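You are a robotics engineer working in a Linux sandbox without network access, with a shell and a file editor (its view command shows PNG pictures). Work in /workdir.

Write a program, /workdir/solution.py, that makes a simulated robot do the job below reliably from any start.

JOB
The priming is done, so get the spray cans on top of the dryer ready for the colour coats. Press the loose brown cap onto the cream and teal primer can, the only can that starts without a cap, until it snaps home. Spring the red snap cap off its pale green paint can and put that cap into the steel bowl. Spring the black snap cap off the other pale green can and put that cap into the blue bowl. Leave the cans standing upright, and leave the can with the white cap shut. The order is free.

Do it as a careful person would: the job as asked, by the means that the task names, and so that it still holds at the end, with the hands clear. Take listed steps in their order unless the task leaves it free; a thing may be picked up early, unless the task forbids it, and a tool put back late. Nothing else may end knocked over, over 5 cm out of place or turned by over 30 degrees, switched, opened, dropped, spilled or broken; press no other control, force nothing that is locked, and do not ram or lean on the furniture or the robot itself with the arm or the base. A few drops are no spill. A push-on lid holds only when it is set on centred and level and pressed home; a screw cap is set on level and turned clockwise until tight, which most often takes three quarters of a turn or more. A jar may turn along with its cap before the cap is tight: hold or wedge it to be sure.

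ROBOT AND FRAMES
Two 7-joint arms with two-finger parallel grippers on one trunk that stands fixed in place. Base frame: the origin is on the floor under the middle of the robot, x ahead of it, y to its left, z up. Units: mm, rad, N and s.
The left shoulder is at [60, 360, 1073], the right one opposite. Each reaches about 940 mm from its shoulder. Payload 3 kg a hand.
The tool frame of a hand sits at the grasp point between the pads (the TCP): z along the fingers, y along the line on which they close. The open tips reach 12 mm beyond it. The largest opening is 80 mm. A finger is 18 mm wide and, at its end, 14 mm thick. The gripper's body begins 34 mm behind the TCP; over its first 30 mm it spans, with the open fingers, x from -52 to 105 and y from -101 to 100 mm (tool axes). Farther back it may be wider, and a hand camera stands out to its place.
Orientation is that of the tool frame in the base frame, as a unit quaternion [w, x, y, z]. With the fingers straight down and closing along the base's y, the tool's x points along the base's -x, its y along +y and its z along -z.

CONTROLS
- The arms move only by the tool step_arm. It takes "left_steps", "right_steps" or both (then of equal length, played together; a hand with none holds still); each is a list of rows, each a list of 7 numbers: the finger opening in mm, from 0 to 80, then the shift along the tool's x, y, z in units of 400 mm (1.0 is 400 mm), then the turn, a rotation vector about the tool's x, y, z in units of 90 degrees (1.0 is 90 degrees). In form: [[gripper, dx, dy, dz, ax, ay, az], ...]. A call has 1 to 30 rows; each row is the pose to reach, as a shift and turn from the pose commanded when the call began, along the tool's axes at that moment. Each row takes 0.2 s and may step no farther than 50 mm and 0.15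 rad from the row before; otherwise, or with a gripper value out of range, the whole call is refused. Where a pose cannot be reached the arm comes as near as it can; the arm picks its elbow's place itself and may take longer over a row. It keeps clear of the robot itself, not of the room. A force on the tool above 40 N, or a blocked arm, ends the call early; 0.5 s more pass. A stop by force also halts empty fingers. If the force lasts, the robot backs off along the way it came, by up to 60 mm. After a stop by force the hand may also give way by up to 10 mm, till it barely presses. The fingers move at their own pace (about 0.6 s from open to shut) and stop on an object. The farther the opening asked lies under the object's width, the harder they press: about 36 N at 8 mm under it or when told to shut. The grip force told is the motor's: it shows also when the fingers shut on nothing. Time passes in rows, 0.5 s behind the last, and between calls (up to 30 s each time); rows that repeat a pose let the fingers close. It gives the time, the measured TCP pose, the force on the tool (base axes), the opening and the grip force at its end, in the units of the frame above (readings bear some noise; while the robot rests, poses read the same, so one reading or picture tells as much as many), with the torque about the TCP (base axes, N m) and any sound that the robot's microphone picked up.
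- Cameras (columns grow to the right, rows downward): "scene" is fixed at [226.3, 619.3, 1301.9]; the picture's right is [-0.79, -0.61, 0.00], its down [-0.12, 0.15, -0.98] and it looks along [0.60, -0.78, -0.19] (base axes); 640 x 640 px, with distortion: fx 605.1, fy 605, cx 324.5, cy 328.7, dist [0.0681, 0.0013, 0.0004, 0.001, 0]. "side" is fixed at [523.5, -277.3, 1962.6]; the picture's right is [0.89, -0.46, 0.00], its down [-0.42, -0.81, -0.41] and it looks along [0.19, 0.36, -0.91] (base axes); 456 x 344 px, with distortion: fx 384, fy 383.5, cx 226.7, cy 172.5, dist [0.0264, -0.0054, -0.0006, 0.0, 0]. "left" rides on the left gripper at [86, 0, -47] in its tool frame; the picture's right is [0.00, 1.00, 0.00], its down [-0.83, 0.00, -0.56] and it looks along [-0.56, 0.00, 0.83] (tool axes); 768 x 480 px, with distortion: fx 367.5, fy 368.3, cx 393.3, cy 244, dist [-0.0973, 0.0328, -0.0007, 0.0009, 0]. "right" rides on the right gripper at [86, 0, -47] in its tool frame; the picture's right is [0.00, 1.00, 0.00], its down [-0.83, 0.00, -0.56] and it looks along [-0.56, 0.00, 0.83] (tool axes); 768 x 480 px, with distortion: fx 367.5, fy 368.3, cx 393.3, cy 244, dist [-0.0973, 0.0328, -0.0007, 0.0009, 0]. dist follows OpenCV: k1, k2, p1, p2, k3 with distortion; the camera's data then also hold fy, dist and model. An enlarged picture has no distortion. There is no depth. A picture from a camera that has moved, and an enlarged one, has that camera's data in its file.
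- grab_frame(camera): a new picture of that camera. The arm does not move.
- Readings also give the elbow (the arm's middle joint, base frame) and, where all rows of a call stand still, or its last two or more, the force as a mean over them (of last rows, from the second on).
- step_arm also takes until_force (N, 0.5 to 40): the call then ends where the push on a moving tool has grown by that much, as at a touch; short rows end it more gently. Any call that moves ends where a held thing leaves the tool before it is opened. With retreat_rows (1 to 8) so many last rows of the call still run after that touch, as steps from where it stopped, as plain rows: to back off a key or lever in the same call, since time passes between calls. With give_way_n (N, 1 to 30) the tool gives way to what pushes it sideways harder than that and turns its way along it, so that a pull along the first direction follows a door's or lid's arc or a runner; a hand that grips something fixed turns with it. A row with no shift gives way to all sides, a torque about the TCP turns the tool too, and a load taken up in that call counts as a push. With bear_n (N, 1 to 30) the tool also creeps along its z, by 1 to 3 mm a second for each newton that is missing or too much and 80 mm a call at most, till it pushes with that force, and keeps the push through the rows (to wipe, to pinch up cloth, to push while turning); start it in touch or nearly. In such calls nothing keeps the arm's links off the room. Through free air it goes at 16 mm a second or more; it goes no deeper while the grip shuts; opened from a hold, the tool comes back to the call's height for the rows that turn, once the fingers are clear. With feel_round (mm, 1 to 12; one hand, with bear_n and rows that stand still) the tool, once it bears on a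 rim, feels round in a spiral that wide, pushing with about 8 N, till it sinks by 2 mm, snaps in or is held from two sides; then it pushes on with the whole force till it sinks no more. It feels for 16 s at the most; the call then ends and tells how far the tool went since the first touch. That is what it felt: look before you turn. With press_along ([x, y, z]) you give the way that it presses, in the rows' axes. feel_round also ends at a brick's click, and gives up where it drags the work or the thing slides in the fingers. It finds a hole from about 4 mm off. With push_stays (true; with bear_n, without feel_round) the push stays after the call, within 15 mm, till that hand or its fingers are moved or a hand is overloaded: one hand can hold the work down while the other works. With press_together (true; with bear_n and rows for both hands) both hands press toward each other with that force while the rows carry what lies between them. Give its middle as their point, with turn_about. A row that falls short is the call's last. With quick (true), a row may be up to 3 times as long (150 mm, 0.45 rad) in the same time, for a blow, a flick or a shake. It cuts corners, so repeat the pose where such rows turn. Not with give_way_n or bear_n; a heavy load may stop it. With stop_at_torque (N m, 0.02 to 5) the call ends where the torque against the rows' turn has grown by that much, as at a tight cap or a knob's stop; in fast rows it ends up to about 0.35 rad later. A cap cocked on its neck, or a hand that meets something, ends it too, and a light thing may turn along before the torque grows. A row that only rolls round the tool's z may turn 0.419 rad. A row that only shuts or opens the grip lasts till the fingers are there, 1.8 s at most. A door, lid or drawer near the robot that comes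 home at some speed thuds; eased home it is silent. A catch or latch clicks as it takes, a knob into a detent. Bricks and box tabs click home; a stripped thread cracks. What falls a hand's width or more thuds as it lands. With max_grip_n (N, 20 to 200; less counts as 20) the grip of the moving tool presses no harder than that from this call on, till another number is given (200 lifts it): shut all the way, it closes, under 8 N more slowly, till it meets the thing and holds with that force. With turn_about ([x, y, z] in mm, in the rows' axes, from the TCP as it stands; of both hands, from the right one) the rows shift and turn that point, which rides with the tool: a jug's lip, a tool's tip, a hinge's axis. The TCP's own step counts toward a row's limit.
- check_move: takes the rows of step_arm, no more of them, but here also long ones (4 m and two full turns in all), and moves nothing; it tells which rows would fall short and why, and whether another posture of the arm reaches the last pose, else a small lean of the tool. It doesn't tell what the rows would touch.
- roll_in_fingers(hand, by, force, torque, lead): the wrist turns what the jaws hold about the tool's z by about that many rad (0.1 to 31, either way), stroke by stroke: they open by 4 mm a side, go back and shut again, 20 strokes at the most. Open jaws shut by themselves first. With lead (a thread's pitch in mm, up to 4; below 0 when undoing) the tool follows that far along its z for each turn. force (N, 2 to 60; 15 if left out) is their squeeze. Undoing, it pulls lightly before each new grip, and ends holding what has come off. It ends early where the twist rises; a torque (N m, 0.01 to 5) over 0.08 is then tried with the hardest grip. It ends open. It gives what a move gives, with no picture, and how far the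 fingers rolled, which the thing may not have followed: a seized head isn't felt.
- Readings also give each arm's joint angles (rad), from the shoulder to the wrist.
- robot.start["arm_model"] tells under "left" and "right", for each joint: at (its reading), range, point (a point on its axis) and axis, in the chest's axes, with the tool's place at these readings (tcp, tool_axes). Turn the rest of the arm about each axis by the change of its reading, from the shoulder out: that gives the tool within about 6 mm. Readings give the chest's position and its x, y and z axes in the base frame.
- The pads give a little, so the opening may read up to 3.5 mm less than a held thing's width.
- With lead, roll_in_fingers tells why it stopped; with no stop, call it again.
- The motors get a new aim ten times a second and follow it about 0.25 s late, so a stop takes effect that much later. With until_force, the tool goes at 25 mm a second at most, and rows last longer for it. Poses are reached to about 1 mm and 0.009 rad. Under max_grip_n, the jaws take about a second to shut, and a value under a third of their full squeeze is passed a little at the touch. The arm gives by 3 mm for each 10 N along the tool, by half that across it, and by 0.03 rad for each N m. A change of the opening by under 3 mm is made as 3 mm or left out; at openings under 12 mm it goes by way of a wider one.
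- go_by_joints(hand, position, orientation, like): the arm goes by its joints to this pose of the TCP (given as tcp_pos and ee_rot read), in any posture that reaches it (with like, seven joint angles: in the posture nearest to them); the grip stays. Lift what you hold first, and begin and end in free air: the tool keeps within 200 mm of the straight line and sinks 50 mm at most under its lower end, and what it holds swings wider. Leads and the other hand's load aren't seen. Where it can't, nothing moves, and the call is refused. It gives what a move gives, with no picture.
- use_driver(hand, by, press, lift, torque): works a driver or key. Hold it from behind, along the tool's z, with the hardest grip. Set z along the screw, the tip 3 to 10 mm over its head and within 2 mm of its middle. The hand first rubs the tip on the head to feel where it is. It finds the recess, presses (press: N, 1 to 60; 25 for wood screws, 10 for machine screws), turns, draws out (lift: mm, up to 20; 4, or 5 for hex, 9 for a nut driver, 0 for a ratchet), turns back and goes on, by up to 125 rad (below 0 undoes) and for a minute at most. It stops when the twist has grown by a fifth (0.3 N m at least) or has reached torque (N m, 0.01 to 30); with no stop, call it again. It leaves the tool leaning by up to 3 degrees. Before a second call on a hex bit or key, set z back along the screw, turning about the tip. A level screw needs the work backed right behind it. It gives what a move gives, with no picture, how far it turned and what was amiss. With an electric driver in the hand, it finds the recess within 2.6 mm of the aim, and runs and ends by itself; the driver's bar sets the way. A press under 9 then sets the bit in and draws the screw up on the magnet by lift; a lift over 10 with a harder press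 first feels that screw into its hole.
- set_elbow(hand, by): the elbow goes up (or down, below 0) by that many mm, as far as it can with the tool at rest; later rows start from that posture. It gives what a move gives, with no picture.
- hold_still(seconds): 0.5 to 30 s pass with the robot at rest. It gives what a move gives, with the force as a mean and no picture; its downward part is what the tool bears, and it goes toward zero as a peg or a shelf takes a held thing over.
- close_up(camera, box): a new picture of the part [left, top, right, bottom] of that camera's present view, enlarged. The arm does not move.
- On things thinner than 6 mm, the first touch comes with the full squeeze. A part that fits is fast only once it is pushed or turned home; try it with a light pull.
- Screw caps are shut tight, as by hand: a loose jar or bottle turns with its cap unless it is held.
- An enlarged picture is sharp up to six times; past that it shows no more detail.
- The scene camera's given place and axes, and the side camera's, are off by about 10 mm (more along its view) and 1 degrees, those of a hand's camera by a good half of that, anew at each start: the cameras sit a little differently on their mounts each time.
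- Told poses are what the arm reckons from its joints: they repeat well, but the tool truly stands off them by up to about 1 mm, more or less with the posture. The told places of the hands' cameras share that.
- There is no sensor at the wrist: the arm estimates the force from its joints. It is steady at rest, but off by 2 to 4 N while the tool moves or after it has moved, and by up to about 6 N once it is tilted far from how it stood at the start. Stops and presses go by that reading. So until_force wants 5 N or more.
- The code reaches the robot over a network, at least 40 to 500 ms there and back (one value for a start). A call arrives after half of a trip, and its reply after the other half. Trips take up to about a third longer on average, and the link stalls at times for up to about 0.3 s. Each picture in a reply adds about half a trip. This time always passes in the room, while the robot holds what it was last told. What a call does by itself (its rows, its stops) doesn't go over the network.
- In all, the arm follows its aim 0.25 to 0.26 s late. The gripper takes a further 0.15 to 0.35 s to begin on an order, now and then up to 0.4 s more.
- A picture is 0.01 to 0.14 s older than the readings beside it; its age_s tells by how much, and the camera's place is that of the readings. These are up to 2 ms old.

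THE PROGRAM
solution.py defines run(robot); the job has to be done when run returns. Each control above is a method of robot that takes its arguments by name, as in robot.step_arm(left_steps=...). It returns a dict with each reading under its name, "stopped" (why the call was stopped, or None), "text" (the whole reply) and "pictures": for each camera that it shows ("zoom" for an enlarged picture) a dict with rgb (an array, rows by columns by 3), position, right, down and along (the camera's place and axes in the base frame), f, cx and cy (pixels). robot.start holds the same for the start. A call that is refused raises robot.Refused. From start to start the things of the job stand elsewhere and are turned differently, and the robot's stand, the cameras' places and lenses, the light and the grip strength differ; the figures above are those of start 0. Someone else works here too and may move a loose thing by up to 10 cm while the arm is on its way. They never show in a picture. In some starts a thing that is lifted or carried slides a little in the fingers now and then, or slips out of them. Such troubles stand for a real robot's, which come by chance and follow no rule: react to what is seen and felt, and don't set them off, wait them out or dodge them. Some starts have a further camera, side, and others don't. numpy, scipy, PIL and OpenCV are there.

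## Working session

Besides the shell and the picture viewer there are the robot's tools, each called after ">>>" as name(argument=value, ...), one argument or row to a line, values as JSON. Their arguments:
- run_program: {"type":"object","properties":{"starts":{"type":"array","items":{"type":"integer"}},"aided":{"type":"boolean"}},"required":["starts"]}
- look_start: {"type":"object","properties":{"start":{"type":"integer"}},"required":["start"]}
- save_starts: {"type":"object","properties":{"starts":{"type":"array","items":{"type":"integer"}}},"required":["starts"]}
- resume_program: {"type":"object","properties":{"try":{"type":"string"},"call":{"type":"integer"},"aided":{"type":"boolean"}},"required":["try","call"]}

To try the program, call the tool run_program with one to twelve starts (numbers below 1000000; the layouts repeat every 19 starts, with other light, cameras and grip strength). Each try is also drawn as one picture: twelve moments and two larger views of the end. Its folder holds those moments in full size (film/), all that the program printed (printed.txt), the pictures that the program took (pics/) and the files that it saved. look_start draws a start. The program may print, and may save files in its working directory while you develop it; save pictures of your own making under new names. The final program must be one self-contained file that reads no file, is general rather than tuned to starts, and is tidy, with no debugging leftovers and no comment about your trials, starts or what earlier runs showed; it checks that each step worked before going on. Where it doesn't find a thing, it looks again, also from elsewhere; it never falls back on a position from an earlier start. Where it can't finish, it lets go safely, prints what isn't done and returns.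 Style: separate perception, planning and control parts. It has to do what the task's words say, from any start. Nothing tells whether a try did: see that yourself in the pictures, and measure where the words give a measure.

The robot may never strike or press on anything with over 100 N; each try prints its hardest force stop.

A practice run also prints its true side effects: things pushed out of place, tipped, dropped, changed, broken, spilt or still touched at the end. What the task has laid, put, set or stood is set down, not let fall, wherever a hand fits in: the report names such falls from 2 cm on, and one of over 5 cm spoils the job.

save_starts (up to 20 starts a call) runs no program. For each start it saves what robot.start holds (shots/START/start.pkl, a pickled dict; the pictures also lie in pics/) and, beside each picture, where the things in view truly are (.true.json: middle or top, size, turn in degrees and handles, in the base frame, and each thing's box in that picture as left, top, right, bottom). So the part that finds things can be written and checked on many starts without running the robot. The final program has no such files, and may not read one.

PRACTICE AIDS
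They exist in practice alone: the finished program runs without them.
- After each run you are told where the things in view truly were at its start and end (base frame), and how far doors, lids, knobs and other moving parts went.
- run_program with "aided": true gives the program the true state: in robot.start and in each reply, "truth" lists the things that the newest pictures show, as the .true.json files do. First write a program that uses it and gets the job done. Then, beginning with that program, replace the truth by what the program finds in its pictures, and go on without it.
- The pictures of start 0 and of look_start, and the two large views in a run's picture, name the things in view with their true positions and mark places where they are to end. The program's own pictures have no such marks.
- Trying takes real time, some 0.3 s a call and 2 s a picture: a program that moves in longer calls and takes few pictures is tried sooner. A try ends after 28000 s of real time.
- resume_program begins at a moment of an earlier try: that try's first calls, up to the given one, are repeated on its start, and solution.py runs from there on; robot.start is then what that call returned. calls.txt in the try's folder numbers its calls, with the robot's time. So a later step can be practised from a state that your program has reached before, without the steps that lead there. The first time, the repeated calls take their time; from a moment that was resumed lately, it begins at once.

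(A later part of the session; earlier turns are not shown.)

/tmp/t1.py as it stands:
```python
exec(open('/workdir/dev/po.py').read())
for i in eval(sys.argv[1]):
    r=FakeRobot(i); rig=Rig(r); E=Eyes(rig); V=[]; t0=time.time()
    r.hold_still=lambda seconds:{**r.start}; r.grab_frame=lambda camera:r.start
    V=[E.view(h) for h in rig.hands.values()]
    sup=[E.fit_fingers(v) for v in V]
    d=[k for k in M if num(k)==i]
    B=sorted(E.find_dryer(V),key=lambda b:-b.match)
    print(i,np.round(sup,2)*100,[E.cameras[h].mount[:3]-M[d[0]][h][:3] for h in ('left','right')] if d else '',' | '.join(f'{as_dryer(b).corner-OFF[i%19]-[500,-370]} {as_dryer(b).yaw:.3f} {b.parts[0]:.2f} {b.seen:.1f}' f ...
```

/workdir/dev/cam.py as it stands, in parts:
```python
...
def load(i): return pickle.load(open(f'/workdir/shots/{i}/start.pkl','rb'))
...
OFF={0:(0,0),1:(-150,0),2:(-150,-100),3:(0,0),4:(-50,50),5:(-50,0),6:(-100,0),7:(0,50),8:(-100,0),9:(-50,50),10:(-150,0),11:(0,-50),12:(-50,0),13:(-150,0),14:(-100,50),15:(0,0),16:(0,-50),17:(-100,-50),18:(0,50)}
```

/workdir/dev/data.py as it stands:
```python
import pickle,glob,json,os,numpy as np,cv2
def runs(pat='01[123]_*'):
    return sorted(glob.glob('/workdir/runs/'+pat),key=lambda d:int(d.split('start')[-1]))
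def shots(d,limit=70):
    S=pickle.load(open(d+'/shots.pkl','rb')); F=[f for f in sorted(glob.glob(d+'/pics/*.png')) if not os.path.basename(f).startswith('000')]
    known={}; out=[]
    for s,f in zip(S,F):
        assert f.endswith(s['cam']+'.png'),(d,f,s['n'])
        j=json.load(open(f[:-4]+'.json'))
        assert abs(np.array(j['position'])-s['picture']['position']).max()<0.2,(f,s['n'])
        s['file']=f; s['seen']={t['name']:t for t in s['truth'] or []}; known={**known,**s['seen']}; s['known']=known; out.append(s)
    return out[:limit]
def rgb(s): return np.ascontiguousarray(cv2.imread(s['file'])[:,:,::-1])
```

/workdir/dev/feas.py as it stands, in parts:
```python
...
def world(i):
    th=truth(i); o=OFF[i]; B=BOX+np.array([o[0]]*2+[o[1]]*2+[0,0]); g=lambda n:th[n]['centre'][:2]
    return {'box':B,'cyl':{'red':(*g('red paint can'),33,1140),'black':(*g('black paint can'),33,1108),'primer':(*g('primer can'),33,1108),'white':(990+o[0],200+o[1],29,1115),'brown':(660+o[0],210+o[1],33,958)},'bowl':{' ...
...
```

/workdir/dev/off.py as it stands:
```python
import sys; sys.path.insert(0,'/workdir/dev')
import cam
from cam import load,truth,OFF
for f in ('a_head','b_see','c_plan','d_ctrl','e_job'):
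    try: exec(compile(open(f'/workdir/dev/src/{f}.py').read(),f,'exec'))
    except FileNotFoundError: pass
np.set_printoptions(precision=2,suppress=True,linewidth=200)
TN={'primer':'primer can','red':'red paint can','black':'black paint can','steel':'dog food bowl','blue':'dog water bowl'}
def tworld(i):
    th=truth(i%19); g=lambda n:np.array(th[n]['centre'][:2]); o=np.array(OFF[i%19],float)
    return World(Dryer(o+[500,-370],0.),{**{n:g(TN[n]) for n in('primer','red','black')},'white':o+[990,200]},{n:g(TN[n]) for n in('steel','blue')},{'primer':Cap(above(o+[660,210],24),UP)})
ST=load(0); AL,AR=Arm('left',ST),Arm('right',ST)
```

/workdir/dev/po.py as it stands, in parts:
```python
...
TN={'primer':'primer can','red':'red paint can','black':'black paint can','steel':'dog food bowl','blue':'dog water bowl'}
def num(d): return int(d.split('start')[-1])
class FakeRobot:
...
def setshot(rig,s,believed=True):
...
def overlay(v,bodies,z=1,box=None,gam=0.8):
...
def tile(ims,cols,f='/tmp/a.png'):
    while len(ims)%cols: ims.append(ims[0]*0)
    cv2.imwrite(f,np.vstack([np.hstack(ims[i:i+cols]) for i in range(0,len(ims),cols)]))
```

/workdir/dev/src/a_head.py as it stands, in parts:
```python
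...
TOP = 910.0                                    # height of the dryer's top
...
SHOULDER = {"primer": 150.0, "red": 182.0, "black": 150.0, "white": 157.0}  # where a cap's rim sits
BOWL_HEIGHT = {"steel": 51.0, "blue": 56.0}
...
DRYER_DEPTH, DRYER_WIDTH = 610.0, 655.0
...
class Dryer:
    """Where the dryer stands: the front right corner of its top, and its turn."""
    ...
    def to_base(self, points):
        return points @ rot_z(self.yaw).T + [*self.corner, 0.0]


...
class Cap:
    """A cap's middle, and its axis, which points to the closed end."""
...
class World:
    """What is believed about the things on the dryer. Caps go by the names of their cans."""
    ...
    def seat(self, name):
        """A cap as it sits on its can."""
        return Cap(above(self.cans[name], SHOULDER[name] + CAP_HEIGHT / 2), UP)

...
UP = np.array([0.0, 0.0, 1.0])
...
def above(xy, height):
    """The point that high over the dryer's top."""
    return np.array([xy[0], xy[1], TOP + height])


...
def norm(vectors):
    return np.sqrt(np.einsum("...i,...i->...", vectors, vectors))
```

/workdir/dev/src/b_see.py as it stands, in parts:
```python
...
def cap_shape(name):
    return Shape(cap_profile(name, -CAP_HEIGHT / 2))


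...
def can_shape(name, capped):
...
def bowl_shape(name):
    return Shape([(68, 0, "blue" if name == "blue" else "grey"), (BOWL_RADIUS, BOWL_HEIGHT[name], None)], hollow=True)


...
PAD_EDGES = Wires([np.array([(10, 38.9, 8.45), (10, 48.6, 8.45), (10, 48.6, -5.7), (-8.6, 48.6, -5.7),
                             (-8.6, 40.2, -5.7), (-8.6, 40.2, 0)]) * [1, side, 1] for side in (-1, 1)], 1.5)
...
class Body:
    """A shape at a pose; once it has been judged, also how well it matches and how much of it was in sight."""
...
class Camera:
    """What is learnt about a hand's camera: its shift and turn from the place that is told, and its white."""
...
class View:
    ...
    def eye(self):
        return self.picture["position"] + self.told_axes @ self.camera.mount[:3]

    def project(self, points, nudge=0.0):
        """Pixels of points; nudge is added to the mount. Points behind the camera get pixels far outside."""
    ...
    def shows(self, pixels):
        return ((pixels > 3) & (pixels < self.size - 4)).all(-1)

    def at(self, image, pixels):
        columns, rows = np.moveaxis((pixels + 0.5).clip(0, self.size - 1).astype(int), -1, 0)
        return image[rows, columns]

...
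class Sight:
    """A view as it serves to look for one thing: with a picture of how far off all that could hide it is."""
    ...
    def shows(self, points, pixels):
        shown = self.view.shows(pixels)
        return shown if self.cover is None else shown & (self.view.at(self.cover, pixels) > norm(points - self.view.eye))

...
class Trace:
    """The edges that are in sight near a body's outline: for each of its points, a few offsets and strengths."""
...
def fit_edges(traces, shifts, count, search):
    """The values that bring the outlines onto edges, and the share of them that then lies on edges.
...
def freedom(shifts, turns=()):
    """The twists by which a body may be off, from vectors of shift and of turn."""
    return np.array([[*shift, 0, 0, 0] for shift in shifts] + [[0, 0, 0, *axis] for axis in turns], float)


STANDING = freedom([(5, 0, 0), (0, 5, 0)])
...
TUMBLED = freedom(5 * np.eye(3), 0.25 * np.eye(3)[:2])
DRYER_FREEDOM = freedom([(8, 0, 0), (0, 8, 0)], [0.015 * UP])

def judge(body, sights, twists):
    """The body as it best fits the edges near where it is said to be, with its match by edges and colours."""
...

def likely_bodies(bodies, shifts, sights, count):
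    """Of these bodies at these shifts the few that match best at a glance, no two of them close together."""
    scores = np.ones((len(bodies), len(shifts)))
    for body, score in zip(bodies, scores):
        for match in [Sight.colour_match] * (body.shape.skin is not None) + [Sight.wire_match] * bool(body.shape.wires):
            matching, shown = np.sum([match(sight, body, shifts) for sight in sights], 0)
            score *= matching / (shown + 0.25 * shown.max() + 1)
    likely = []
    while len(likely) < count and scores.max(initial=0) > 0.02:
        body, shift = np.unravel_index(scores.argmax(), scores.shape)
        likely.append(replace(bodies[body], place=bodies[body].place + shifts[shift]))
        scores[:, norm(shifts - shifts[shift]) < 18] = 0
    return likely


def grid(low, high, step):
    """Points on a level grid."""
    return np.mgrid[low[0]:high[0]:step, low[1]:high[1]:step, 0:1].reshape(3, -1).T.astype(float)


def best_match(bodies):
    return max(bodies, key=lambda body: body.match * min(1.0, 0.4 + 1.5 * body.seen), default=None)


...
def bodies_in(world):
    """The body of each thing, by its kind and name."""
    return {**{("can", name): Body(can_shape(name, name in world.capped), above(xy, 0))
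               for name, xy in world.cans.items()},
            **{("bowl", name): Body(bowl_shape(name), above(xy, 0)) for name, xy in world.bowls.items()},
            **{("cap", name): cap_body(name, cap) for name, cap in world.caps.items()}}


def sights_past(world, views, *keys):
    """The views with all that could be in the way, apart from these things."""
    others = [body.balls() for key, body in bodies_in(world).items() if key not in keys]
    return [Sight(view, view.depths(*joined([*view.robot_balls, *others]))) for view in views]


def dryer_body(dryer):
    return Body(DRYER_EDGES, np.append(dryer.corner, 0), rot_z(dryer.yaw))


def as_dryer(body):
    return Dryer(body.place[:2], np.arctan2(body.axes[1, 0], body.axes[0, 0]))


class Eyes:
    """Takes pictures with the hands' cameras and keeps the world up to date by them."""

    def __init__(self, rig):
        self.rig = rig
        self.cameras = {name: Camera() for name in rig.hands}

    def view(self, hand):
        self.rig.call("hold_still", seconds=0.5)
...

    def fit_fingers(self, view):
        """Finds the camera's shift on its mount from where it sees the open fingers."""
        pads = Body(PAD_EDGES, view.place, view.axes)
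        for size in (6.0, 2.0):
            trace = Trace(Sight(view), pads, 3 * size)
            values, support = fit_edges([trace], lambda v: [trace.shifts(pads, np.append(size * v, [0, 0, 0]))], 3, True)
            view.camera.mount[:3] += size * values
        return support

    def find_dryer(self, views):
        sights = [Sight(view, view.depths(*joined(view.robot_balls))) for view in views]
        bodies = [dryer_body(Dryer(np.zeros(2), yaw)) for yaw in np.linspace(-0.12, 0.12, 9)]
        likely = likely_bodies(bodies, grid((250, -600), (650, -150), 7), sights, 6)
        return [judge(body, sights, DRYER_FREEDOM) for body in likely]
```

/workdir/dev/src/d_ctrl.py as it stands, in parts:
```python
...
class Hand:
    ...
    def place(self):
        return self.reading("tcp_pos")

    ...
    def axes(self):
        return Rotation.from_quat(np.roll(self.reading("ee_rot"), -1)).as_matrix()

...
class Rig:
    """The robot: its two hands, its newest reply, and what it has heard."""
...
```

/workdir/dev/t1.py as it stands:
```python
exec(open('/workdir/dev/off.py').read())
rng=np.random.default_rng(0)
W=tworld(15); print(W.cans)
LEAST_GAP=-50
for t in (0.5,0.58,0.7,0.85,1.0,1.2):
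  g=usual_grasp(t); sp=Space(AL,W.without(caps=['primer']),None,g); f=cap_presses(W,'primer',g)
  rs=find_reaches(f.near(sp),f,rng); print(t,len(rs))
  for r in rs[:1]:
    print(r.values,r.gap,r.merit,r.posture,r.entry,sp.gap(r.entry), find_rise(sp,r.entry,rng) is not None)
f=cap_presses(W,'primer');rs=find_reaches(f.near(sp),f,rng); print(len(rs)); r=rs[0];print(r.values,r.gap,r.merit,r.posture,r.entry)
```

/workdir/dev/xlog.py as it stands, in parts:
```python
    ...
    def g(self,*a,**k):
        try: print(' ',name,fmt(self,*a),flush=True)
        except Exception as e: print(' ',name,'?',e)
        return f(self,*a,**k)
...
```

View /tmp/a.png

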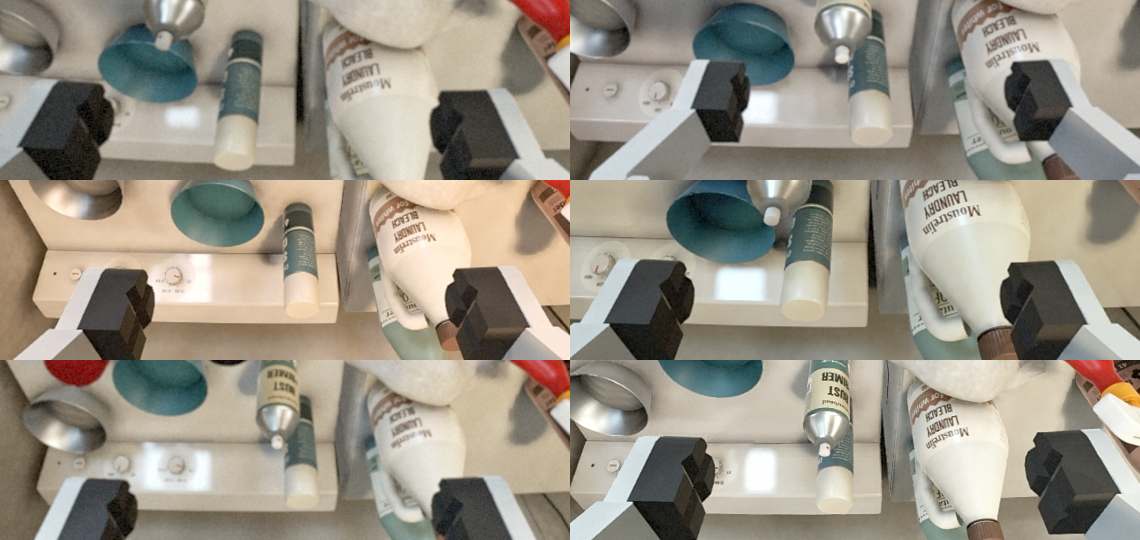

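```bash
cd /workdir && python - <<'E'
p='dev/src/b_see.py'; s=open(p).read()
a=s.index('    def fit_fingers'); b=s.index('    def find_dryer')
s=s[:a]+'''    def fit_fingers(self, view):
        """Finds the camera's shift on its mount from where it sees the open fingers."""
        pads, sights = Body(PAD_EDGES, view.place, view.axes), [Sight(view)]
        shifts = np.mgrid[-16:17:1.5, -16:17:1.5, -24:25:2].reshape(3, -1).T @ view.told_axes.T
        likely = likely_bodies([pads], shifts, sights, 3, apart=4.0)
        found = best_match(judge(body, sights, freedom(1.5 * np.eye(3))) for body in likely)
        view.camera.mount[:3] += (pads.place - found.place) @ view.told_axes
        return found.parts[0]

'''+s[b:]
s=s.replace('def likely_bodies(bodies, shifts, sights, count):','def likely_bodies(bodies, shifts, sights, count, apart=18.0):').replace('shifts[shift]) < 18]','shifts[shift]) < apart]')
open(p,'w').write(s)
E
OMP_NUM_THREADS=1 python /tmp/t1.py "range(20)"
```

```text
0 [72. 94.] [array([ 0.2, -0.2, -0.5]), array([ 1.4, -0.3,  0.8])] [-14.5  -2. ] -0.007 0.38 1.6 | [ 4.4 -7.3] 0.009 0.38 1.6 | [ 3.7 -6.5] 0.007 0.38 1.6 4.8
1 [96. 93.] [array([-1.8, -1.5,  0.1]), array([ 0. ,  0.1, -0.1])] [-2.3 -0.7] 0.002 0.44 1.4 | [ 9.5 -1.2] 0.004 0.42 1.5 | [10.7 -0.8] 0.003 0.41 1.5 4.4
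2 [96. 88.] [array([ 3.6,  0.1, -0.6]), array([ 1.5,  0.1, -0. ])] [-7.3 -1.6] -0.008 0.44 1.4 | [-6.4 -2.4] -0.006 0.43 1.4 | [  2.6 -22.4] 0.022 0.33 1.4 4.4
3 [87. 91.] [array([-1.2, -0.5,  0.2]), array([-0.9, -1.6, -0.2])] [-9.9 -2.3] 0.007 0.47 1.2 | [-10.3  -1.7] 0.005 0.47 1.2 | [12.7 -2.4] 0.007 0.37 1.2 4.4
4 [91. 72.] [array([ 2.6,  0.1, -0.8]), array([ 1.5,  0.8, -0. ])] [-2.3 -0.7] -0.005 0.44 1.5 | [-2.5 -0.7] -0.005 0.43 1.5 | [-2.8 -0.5] -0.006 0.43 1.5 4.5
5 [85. 87.] [array([ 3.5,  1.2, -0.5]), array([ 0.6, -1. , -0.1])] [-6.3 -2.4] -0.006 0.40 1.4 | [-13.5  -1.5] -0.008 0.38 1.4 | [ -0.2 -24. ] 0.027 0.33 1.4 4.6
6 [67. 89.] [array([-0.5,  1.2, -0.6]), array([-0.2,  0.6,  0.3])] [-2.7  3.9] -0.003 0.44 1.3 | [0.5 5.5] -0.007 0.43 1.3 | [-2.9 11.4] -0.016 0.37 1.3 4.1
7 [95. 92.] [array([ 0.5, -0.1, -0.2]), array([ 2.2,  0.1, -0.2])] [-3.   5.1] 0.001 0.44 1.6 | [-6.7 -1.5] -0.010 0.42 1.6 | [-5.9  9.4] -0.007 0.41 1.6 4.3
8 [90. 88.] [array([-0.8,  1.7, -1. ]), array([-0.3,  1. , -0.2])] [-8.  -1.7] 0.009 0.43 1.4 | [-10.    2.7] -0.010 0.40 1.4 | [ 4.1 -2.4] 0.011 0.36 1.4 4.2
9 [96. 86.] [array([-0.5, -0.8, -0.1]), array([ 0.4,  0.6, -0.7])] [-12.2  -0.7] 0.005 0.39 1.6 | [-0.8 -1.1] 0.006 0.38 1.6 | [-13.4   0.6] 0.001 0.38 1.6 4.6
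10 [92. 87.] [array([ 2.8, -1.6,  0.2]), array([-3.9,  2. ,  3.2])] [1.3 4.1] 0.002 0.36 1.3 | [-3.7  7.4] -0.019 0.30 1.3 | [45.2 -2.9] -0.005 0.26 1.5 4.2
11 [89. 95.] [array([ 0.9, -1.1,  0.2]), array([ 2.4, -1. ,  1.1])] [-1.3 -1.8] -0.008 0.53 1.5 | [-1.5 -1.7] -0.008 0.53 1.5 | [-0.5 -3. ] -0.006 0.52 1.5 4.3
12 [95. 91.] [array([-0.5,  1.6,  0.2]), array([ 1.3, -2.1,  1.2])] [ 4.  -0.4] -0.002 0.39 1.7 | [ 4.3 -1.1] 0.000 0.38 1.7 | [-2.3  1.5] -0.007 0.37 1.7 4.3
13 [93. 90.] [array([-0.8,  1.9, -0. ]), array([ 1.4, -1.6, -0.3])] [1.9 2.4] -0.008 0.45 1.3 | [1.7 2.7] -0.009 0.44 1.3 | [37.3  0.2] 0.001 0.33 1.3 3.7
14 [93. 78.] [array([ 0.6, -0.4, -0.6]), array([ 0.2, -2. ,  0.8])] [ 5.8 -2.4] -0.007 0.39 1.4 | [ 11.1 -13.2] 0.015 0.35 1.4 | [-16.8  -7.8] -0.006 0.31 1.3 3.5
15 [96. 94.] [array([ 1.6,  2.4, -0.7]), array([-0.9,  0.9, -0. ])] [-5.8  0.6] -0.001 0.43 1.6 | [-6.3  1.2] -0.003 0.43 1.6 | [ -4.6 -24.3] 0.002 0.36 1.6 3.4
16 [93. 91.] [array([ 0.7, -0.4,  0.1]), array([-0.1, -0.3, -0.5])] [-6.5  1.5] -0.005 0.47 1.6 | [-1.5  2. ] -0.007 0.47 1.6 | [-2.6  2.8] -0.009 0.47 1.6 3.9
17 [90. 91.] [array([1.3, 2.4, 0.3]), array([-0.4,  0.1, -0.2])] [-2.8  1.8] -0.008 0.41 1.5 | [-3.2  2.5] -0.010 0.41 1.5 | [10.2  2.5] -0.011 0.36 1.4 4.4
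18 [94. 88.] [array([0.9, 0.5, 2.1]), array([ 1.4,  0.2, -0.2])] [ 5.1 -1.9] -0.007 0.45 1.3 | [ 5.3 -2.2] -0.006 0.44 1.3 | [-14.9  -3.9] -0.002 0.37 1.4 4.2
19 [84. 96.]  [-11.5  -0.7] 0.001 0.44 1.6 | [-10.4  -2.3] 0.005 0.44 1.6 | [-12.1   0.2] -0.001 0.43 1.6 4.5
```

>>> save_starts(
  starts=[20,21,22,23,24,25,26,27,28,29,30,31,32,33,34,35,36,37,38,39],
)

```text
shots/20: start.pkl, pics/000_scene.true.json, pics/000_right.true.json, pics/000_left.true.json, pics/000_side.true.json
shots/21: start.pkl, pics/000_scene.true.json, pics/000_right.true.json, pics/000_left.true.json, pics/000_side.true.json
shots/22: start.pkl, pics/000_scene.true.json, pics/000_right.true.json, pics/000_left.true.json, pics/000_side.true.json
shots/23: start.pkl, pics/000_scene.true.json, pics/000_right.true.json, pics/000_left.true.json, pics/000_side.true.json
shots/24: start.pkl, pics/000_scene.true.json, pics/000_right.true.json, pics/000_left.true.json, pics/000_side.true.json
shots/25: start.pkl, pics/000_scene.true.json, pics/000_right.true.json, pics/000_left.true.json, pics/000_side.true.json
shots/26: start.pkl, pics/000_scene.true.json, pics/000_right.true.json, pics/000_left.true.json, pics/000_side.true.json
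shots/27: start.pkl, pics/000_scene.true.json, pics/000_right.true.json, pics/000_left.true.json, pics/000_side.true.json
shots/28: start.pkl, pics/000_scene.true.json, pics/000_right.true.json, pics/000_left.true.json, pics/000_side.true.json
shots/29: start.pkl, pics/000_scene.true.json, pics/000_right.true.json, pics/000_left.true.json, pics/000_side.true.json
shots/30: start.pkl, pics/000_scene.true.json, pics/000_right.true.json, pics/000_left.true.json, pics/000_side.true.json
shots/31: start.pkl, pics/000_scene.true.json, pics/000_right.true.json, pics/000_left.true.json, pics/000_side.true.json
shots/32: start.pkl, pics/000_scene.true.json, pics/000_right.true.json, pics/000_left.true.json, pics/000_side.true.json
shots/33: start.pkl, pics/000_scene.true.json, pics/000_right.true.json, pics/000_left.true.json, pics/000_side.true.json
shots/34: start.pkl, pics/000_scene.true.json, pics/000_right.true.json, pics/000_left.true.json, pics/000_side.true.json
shots/35: start.pkl, pics/000_scene.true.json, pics/000_right.true.json, pics/000_left.true.json, pics/000_side.true.json
shots/36: start.pkl, pics/000_scene.true.json, pics/000_right.true.json, pics/000_left.true.json, pics/000_side.true.json
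shots/37: start.pkl, pics/000_scene.true.json, pics/000_right.true.json, pics/000_left.true.json, pics/000_side.true.json
shots/38: start.pkl, pics/000_scene.true.json, pics/000_right.true.json, pics/000_left.true.json, pics/000_side.true.json
shots/39: start.pkl, pics/000_scene.true.json, pics/000_right.true.json, pics/000_left.true.json, pics/000_side.true.json
```

```bash
cd /workdir && python - <<'E'
p='dev/src/b_see.py'; s=open(p).read()
s=s.rstrip('\n')+'''

    def calibrate(self, world, views):
        """Learns the cameras' whites and mounts from views of the things as they stand at the start."""
        top = world.dryer.to_base(grid((20, 20), (DRYER_DEPTH, DRYER_WIDTH), 12) + TOP * UP)
        for camera in self.cameras.values():
            samples = [(view, view.project(top)) for view in views if view.camera is camera]
            camera.white = np.percentile(np.vstack([view.at(view.rgb, pixels[view.shows(pixels)])
                                                    for view, pixels in samples]), 70, axis=0)
        shifts = top * [1, 1, 0]
        for key, shape, height in [(("can", name), can_shape(name, name in world.capped), 0) for name in SHOULDER] + [
                (("cap", "primer"), cap_shape("primer"), 24), (("bowl", "blue"), bowl_shape("blue"), 0),
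                (("bowl", "steel"), bowl_shape("steel"), 0)]:
            sights = sights_past(world, views, key)
            likely = likely_bodies([Body(shape, above((0, 0), height))], shifts, sights, 3)
            body = best_match(judge(body, sights, STANDING) for body in likely)
            enter_thing(world, key, body)
            self.log.append((key, body))
        for _ in range(3):
            self.log.append(self.adjust(world, views))
        world.dryer = as_dryer(judge(dryer_body(world.dryer), sights_past(world, views), DRYER_FREEDOM))

    def adjust(self, world, views):
        """Fits the cameras' mounts and the things' places to the edges in all views at once."""
        bodies = bodies_in(world)
        traced = [(Trace(sight, body, 10), key) for key, body in bodies.items()
                  for sight in sights_past(world, views, key)]
        pads = [Body(PAD_EDGES, view.place, view.axes) for view in views]
        pad_traces = [Trace(Sight(view), body, 3) for view, body in zip(views, pads)]

        def unpack(values):
            nudges = dict(zip(self.cameras, values[:12].reshape(2, 6) * MOUNT_SPREAD))
            return nudges, {key: body.moved(shift @ STANDING)
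                            for (key, body), shift in zip(bodies.items(), values[12:].reshape(-1, 2))}

        def shifts(values):
            nudges, moved = unpack(values)
            pairs = [(trace, moved[key]) for trace, key in traced] + list(zip(pad_traces, pads))
            return [trace.shifts(body, nudges[trace.view.hand.name]) for trace, body in pairs]

        values, support = fit_edges([trace for trace, _ in traced] + pad_traces, shifts, 12 + 2 * len(bodies), False)
        nudges, moved = unpack(values)
        for name, nudge in nudges.items():
            self.cameras[name].mount += nudge
        for key, body in moved.items():
            enter_thing(world, key, body)
        return support
'''
s=s.replace('''class Eyes:''','''def enter_thing(world, key, body):
    kind, name = key
    if kind == "cap":
        world.caps[name] = Cap(body.place, body.axes[:, 2])
    else:
        (world.cans if kind == "can" else world.bowls)[name] = body.place[:2]


class Eyes:''').replace("        self.cameras = {name: Camera() for name in rig.hands}\n","        self.cameras = {name: Camera() for name in rig.hands}\n        self.log = []\n").replace("DRYER_FREEDOM = ","MOUNT_SPREAD = np.array([3, 3, 3, 0.01, 0.01, 0.01])\nDRYER_FREEDOM = ")
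open(p,'w').write(s)
E
cat >> dev/po.py <<'E'
def truepos(s,key):
    kind,n=key
    if n=='white': t=s['known'].get('seal conditioner can')
    else: t=s['known'].get(TN[n]+(' cap' if kind=='cap' else ''))
    return t and np.array(t['centre'],float)
def begin(d):
    i=num(d); r=FakeRobot(i); rig=Rig(r); E=Eyes(rig)
    r.hold_still=lambda seconds:{**r.start}; r.grab_frame=lambda camera:r.start
    V=[E.view(h) for h in rig.hands.values()]
    for v in V: E.fit_fingers(v)
    W=World(as_dryer(best_match(E.find_dryer(V)))); del r.hold_still,r.grab_frame
    S=shots(d); V=[E.view(setshot(rig,s)) for s in S[:8]]
    return rig,E,W,S,V
E
cat > /tmp/t2.py <<'E'
exec(open('/workdir/dev/po.py').read())
out={}
for d in runs()[int(sys.argv[1])::2]:
    rig,E,W,S,V=begin(d); t0=time.time()
    E.calibrate(W,V); out[d]=({h:(c.mount,c.white) for h,c in E.cameras.items()},W.dryer.corner,W.dryer.yaw,W.cans,W.bowls,W.caps['primer'].middle)
    print(num(d),' '.join(f"{k[1]}{k[0][2]} {b.parts[0]:.2f}/{b.parts[1]:.2f} {norm(b.place[:2]-truepos(S[7],k)[:2]):.0f}" for k,b in E.log[:7]),np.round(E.log[7:],2)*100)
    print('    ',*[(E.cameras[h].mount-M[d][h])*[1,1,1,1e3,1e3,1e3] for h in ('left','right')],np.array([norm(b.place[:2]-truepos(S[7],k)[:2]) for k,b in bodies_in(W).items()]),W.dryer.corner-OFF[num(d)]-[500,-370],round(time.time()-t0),flush=True)
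pickle.dump(out,open(f'/tmp/cal{sys.argv[1]}.pkl','wb'))
E
export OMP_NUM_THREADS=1; python /tmp/t2.py 0 > /tmp/o0 2>&1 & python /tmp/t2.py 1 > /tmp/o1 2>&1; wait; cat /tmp/o0 /tmp/o1
```

```text
Traceback (most recent call last):
  File "/tmp/t2.py", line 6, in <module>
    print(num(d),' '.join(f"{k[1]}{k[0][2]} {b.parts[0]:.2f}/{b.parts[1]:.2f} {norm(b.place[:2]-truepos(S[7],k)[:2]):.0f}" for k,b in E.log[:7]),np.round(E.log[7:],2)*100)
                 ~~~~~~~~^^^^^^^^^^^^^^^^^^^^^^^^^^^^^^^^^^^^^^^^^^^^^^^^^^^^^^^^^^^^^^^^^^^^^^^^^^^^^^^^^^^^^^^^^^^^^^^^^^^^^^^^^^^^^^^^^^^^^^^
  File "/tmp/t2.py", line 6, in <genexpr>
    print(num(d),' '.join(f"{k[1]}{k[0][2]} {b.parts[0]:.2f}/{b.parts[1]:.2f} {norm(b.place[:2]-truepos(S[7],k)[:2]):.0f}" for k,b in E.log[:7]),np.round(E.log[7:],2)*100)
                                                                                                ~~~~~~~~~~~~~~~^^^^
TypeError: 'NoneType' object is not subscriptable
Traceback (most recent call last):
  File "/tmp/t2.py", line 6, in <module>
    print(num(d),' '.join(f"{k[1]}{k[0][2]} {b.parts[0]:.2f}/{b.parts[1]:.2f} {norm(b.place[:2]-truepos(S[7],k)[:2]):.0f}" for k,b in E.log[:7]),np.round(E.log[7:],2)*100)
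                 ~~~~~~~~^^^^^^^^^^^^^^^^^^^^^^^^^^^^^^^^^^^^^^^^^^^^^^^^^^^^^^^^^^^^^^^^^^^^^^^^^^^^^^^^^^^^^^^^^^^^^^^^^^^^^^^^^^^^^^^^^^^^^^^
  File "/tmp/t2.py", line 6, in <genexpr>
    print(num(d),' '.join(f"{k[1]}{k[0][2]} {b.parts[0]:.2f}/{b.parts[1]:.2f} {norm(b.place[:2]-truepos(S[7],k)[:2]):.0f}" for k,b in E.log[:7]),np.round(E.log[7:],2)*100)
                                                                                                ~~~~~~~~~~~~~~~^^^^
TypeError: 'NoneType' object is not subscriptable
```

```bash
cd /workdir && python - <<'E'
p='dev/po.py'; s=open(p).read()
s=s.replace("    return t and np.array(t['centre'],float)","    if t is None: return np.array([*(np.array(OFF[num(s['file'].split('/pics')[0])%19])+((990,200) if n=='white' else (660,210))),934.])\n    return np.array(t['centre'],float)")
open(p,'w').write(s)
E
export OMP_NUM_THREADS=1; python /tmp/t2.py 0 > /tmp/o0 2>&1 & python /tmp/t2.py 1 > /tmp/o1 2>&1; wait; cat /tmp/o0 /tmp/o1
```

```text
0 primern 0.39/0.58 4 redn 0.47/0.85 4 blackn 0.53/0.79 4 whiten 0.16/0.81 273 primerp 0.52/0.96 4 bluew 0.51/0.70 5 steelw 0.44/0.85 7 [57. 58. 58.]
     [ 0.1 -0.1 -0.7 -2.3  0.6  0.4] [ 0.4 -1.3  0.9 -3.1 -2.2 -1.4] [  1.6   1.5   1.5 268.8   2.3   3.8   1.3] [0.6 0.5] 10
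2 primern 0.30/0.45 8 redn 0.48/0.89 5 blackn 0.40/0.80 3 whiten 0.36/0.77 5 primerp 0.41/0.87 3 bluew 0.37/0.73 6 steelw 0.38/0.91 7 [58. 61. 61.]
     [ 2.5 -0.7 -0.5 -3.3 -2.4 -2.1] [-0.1 -0.5  0.2 -2.4 -2.  -2.4] [1.4 2.3 1.7 3.9 1.8 5.  1.3] [2.9 0. ] 10
4 primern 0.47/0.73 2 redn 0.53/0.81 2 blackn 0.54/0.83 1 whiten 0.17/0.82 232 primerp 0.48/0.91 1 bluew 0.64/0.76 4 steelw 0.51/0.87 5 [60. 62. 62.]
     [ 1.7 -0.2 -0.9 -2.5 -1.8 -1. ] [ 1.5 -0.1 -0.  -1.1 -3.3 -0.2] [  0.9   1.2   1.5 232.2   1.8   3.4   1. ] [0.9 0. ] 10
6 primern 0.42/0.55 4 redn 0.51/0.88 2 blackn 0.50/0.82 3 whiten 0.15/0.84 183 primerp 0.62/0.96 7 bluew 0.53/0.79 1 steelw 0.44/0.88 4 [52. 53. 53.]
     [-1.2 -0.1  0.3 -3.1  4.3  1.3] [ 0.2  0.3  0.2 -1.6 -1.6  0.9] [  2.1   2.2   1.9 184.7   4.    4.2   2.3] [2.8 0.6] 9
8 primern 0.47/0.72 4 redn 0.46/0.91 1 blackn 0.52/0.85 2 whiten 0.17/0.83 228 primerp 0.51/0.96 3 bluew 0.54/0.77 4 steelw 0.45/0.87 3 [55. 56. 56.]
     [-1.3  0.8 -0.7 -1.7  3.2  1.8] [ 0.3  0.4 -0.1 -1.7 -1.9  1.1] [  2.2   1.    1.5 227.1   3.9   3.3   2.1] [1.  2.2] 10
10 primern 0.36/0.50 8 redn 0.38/0.78 7 blackn 0.39/0.71 5 whiten 0.12/0.86 165 primerp 0.41/0.89 6 bluew 0.41/0.65 11 steelw 0.46/0.89 11 [44. 52. 54.]
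     [ 1.6 -1.2 -0.3 -5.  -1.7 -0.6] [-0.3  0.3 -0.6 -2.  -3.   0.2] [  1.8   2.3   1.4 163.1   5.9   5.4   1.8] [ 2.2 -1.2] 10
12 primern 0.37/0.56 1 redn 0.42/0.77 2 blackn 0.47/0.73 1 whiten 0.14/0.85 265 primerp 0.41/0.85 1 bluew 0.47/0.70 7 steelw 0.47/0.86 6 [52. 53. 53.]
     [-0.5  1.7 -0.1  0.5  2.  -1.2] [ 1.2 -1.4  0.7 -3.9 -2.6  1.2] [  2.4   1.7   1.2 263.    3.3   4.4   2.1] [2.6 1.1] 10
14 primern 0.40/0.70 3 redn 0.41/0.79 3 blackn 0.45/0.76 2 whiten 0.12/0.81 255 primerp 0.47/0.87 2 bluew 0.50/0.69 5 steelw 0.40/0.87 6 [53. 55. 55.]
     [-0.2 -0.4 -0.7 -3.6  0.8 -0.4] [ 1.1 -1.6  0.4 -3.5 -3.6  1.5] [  2.2   2.3   1.7 250.9   3.5   5.7   1.9] [ 3.6 -1.4] 10
16 primern 0.48/0.60 3 redn 0.53/0.81 1 blackn 0.56/0.86 2 whiten 0.16/0.85 220 primerp 0.71/0.96 3 bluew 0.60/0.81 5 steelw 0.49/0.84 5 [56. 57. 57.]
     [ 0.5 -0.2 -0.2 -2.9  0.7  1.7] [-0.3 -0.7 -0.4 -3.1 -1.7  0.3] [  1.7   1.6   1.2 219.4   3.4   4.6   1.8] [2.5 0.2] 10
18 primern 0.43/0.67 3 redn 0.45/0.86 5 blackn 0.52/0.84 4 whiten 0.11/0.85 215 primerp 0.55/0.96 4 bluew 0.47/0.68 7 steelw 0.55/0.92 8 [55. 55. 55.]
     [-0.6  0.9  1.5 -0.2  0.5 -2.6] [ 0.8 -0.3 -0.1  0.5 -2.3 -4. ] [  0.3   2.4   1.1 210.2   1.5   3.7   0.1] [ 1.7 -0.9] 10
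1 primern 0.44/0.56 2 redn 0.44/0.81 2 blackn 0.45/0.81 2 whiten 0.14/0.86 174 primerp 0.63/0.95 3 bluew 0.49/0.80 11 steelw 0.41/0.90 4 [56. 58. 58.]
     [-1.5 -0.8 -0.5 -4.4  3.8 -0.2] [ 0.3 -0.3  0.  -1.9 -1.9  0.1] [  0.5   1.5   1.3 173.5   4.    3.8   1.1] [ 2.5 -0.3] 10
3 primern 0.46/0.68 3 redn 0.45/0.85 8 blackn 0.48/0.84 2 whiten 0.14/0.82 261 primerp 0.62/0.96 4 bluew 0.53/0.79 5 steelw 0.40/0.86 4 [61. 63. 62.]
     [-0.9 -0.  -0.2 -1.8  2.7 -0.9] [-0.8 -2.3 -0.  -4.7 -0.3  1. ] [  1.5   1.5   1.4 260.4   2.8   3.4   1.4] [1.7 1. ] 10
5 primern 0.37/0.81 2 redn 0.41/0.80 4 blackn 0.45/0.84 4 whiten 0.11/0.85 233 primerp 0.40/0.90 7 bluew 0.43/0.72 5 steelw 0.42/0.85 9 [51. 53. 53.]
     [ 2.1  0.3 -0.4 -2.3 -0.2 -0. ] [-0.6 -1.5 -0.1 -4.3  0.5 -1.3] [  1.6   1.7   2.3 227.    4.    4.1   1.5] [3.7 0.4] 10
7 primern 0.33/0.57 3 redn 0.50/0.83 1 blackn 0.47/0.85 2 whiten 0.12/0.80 258 primerp 0.50/0.94 4 bluew 0.46/0.76 2 steelw 0.40/0.86 3 [52. 53. 53.]
     [ 0.7 -0.7 -0.2 -3.3  1.   0.4] [ 1.1 -0.2 -0.1 -2.3 -2.7  0.2] [  2.    1.6   1.3 258.2   1.5   3.9   1.6] [2.6 0.8] 9
9 primern 0.38/0.48 3 redn 0.47/0.86 7 blackn 0.43/0.70 2 whiten 0.13/0.85 188 primerp 0.45/0.89 6 bluew 0.46/0.73 7 steelw 0.41/0.87 3 [57. 60. 60.]
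     [-0.1 -0.4 -0.7 -2.6  1.9  0.2] [ 1.  -0.3 -0.3 -3.  -3.  -2.4] [  1.2   1.5   1.6 188.8   3.9   3.4   1.9] [3.2 0.7] 10
11 primern 0.51/0.73 3 redn 0.50/0.83 4 blackn 0.53/0.85 2 whiten 0.15/0.80 224 primerp 0.70/0.97 4 bluew 0.64/0.76 5 steelw 0.53/0.86 5 [59. 60. 60.]
     [-0.3 -1.1  0.2 -4.4  0.6  0.9] [ 1.9 -1.1  0.7 -2.8 -5.9  0.1] [  1.7   2.1   2.  222.5   4.    4.3   2.1] [ 2.3 -0.3] 10
13 primern 0.39/0.72 3 redn 0.42/0.79 3 blackn 0.44/0.81 3 whiten 0.12/0.84 208 primerp 0.48/0.94 7 bluew 0.53/0.78 4 steelw 0.47/0.91 2 [56. 58. 57.]
     [-1.5  1.1  0.2 -0.3  3.4 -1.6] [ 0.7 -1.3 -0.6 -2.9 -1.5 -0.5] [  1.5   1.8   0.6 213.    3.1   3.1   1. ] [1.1 0.9] 10
15 primern 0.43/0.71 2 redn 0.46/0.80 6 blackn 0.47/0.73 2 whiten 0.13/0.81 309 primerp 0.42/0.92 6 bluew 0.41/0.77 2 steelw 0.39/0.84 4 [55. 57. 57.]
     [ 1.3  0.7 -0.2 -0.7 -1.1 -0.5] [-0.9  0.5  0.  -0.5 -0.4  0.9] [  1.7   0.9   0.8 308.4   3.    3.4   1.1] [0.8 0.4] 10
17 primern 0.41/0.74 6 redn 0.41/0.79 2 blackn 0.41/0.72 4 whiten 0.13/0.87 176 primerp 0.46/0.88 5 bluew 0.47/0.75 7 steelw 0.46/0.89 11 [54. 56. 56.]
     [-0.3  2.4 -0.   0.8  0.8 -0.3] [-0.7 -0.1 -0.3 -1.3 -0.6 -0.4] [  1.2   1.6   0.9 168.    4.4   3.7   1. ] [ 1.2 -0.1] 10
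```

```bash
cd /workdir && cat >> dev/po.py <<'E'
CAL={}
for f in ('/tmp/cal0.pkl','/tmp/cal1.pkl'):
    if os.path.exists(f): CAL.update(pickle.load(open(f,'rb')))
def trueworld(s,d):
    W=World(Dryer(np.array(OFF[num(d)%19],float)+[500,-370],0.),capped={'white'})
    for n in SHOULDER: W.cans[n]=truepos(s,('can',n))[:2]
    for n in BOWL_HEIGHT: W.bowls[n]=truepos(s,('bowl',n))[:2]
    for n in CAP_COLOUR:
        c=truepos(s,('cap',n))
        if any(g[0]==n for g in s['grasp'].values()): continue
        if norm(c-W.seat(n).middle)<6: W.capped.add(n)
        else: W.caps[n]=Cap(c,UP)
    return W
def trueeyes(d):
    rig=Rig(FakeRobot(num(d))); E=Eyes(rig)
    for h,c in E.cameras.items(): c.mount=M[d][h].copy(); c.white=CAL[d][0][h][1]
    return rig,E,shots(d)
E
cat > /tmp/t3.py <<'E'
exec(open('/workdir/dev/po.py').read())
ims=[]
for d,k in ((runs()[3],2),(runs()[3],3),(runs()[11],4),(runs()[11],6)):
    rig,E,S=trueeyes(d); v=E.view(setshot(rig,S[k])); W=trueworld(S[7],d); B=bodies_in(W)
    for key in (('can','white'),('bowl','blue'),('bowl','steel'),('can','primer')):
        c=v.project(B[key].place+(100 if key[0]=='can' else 25)*UP); x,y=np.clip(c.astype(int)-75,0,v.size-150)
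        ims.append(overlay(v,[B[key]],3,(x,y,x+150,y+150)))
tile(ims,4)
E
python /tmp/t3.py; python - <<'E'
import json,glob
for t in json.load(open('/workdir/shots/0/pics/000_left.true.json')):
    if 'bowl' in t['name'] or 'seal' in t['name']: print(t)
E
```

```text
Traceback (most recent call last):
  File "<stdin>", line 3, in <module>
TypeError: string indices must be integers, not 'str'
```

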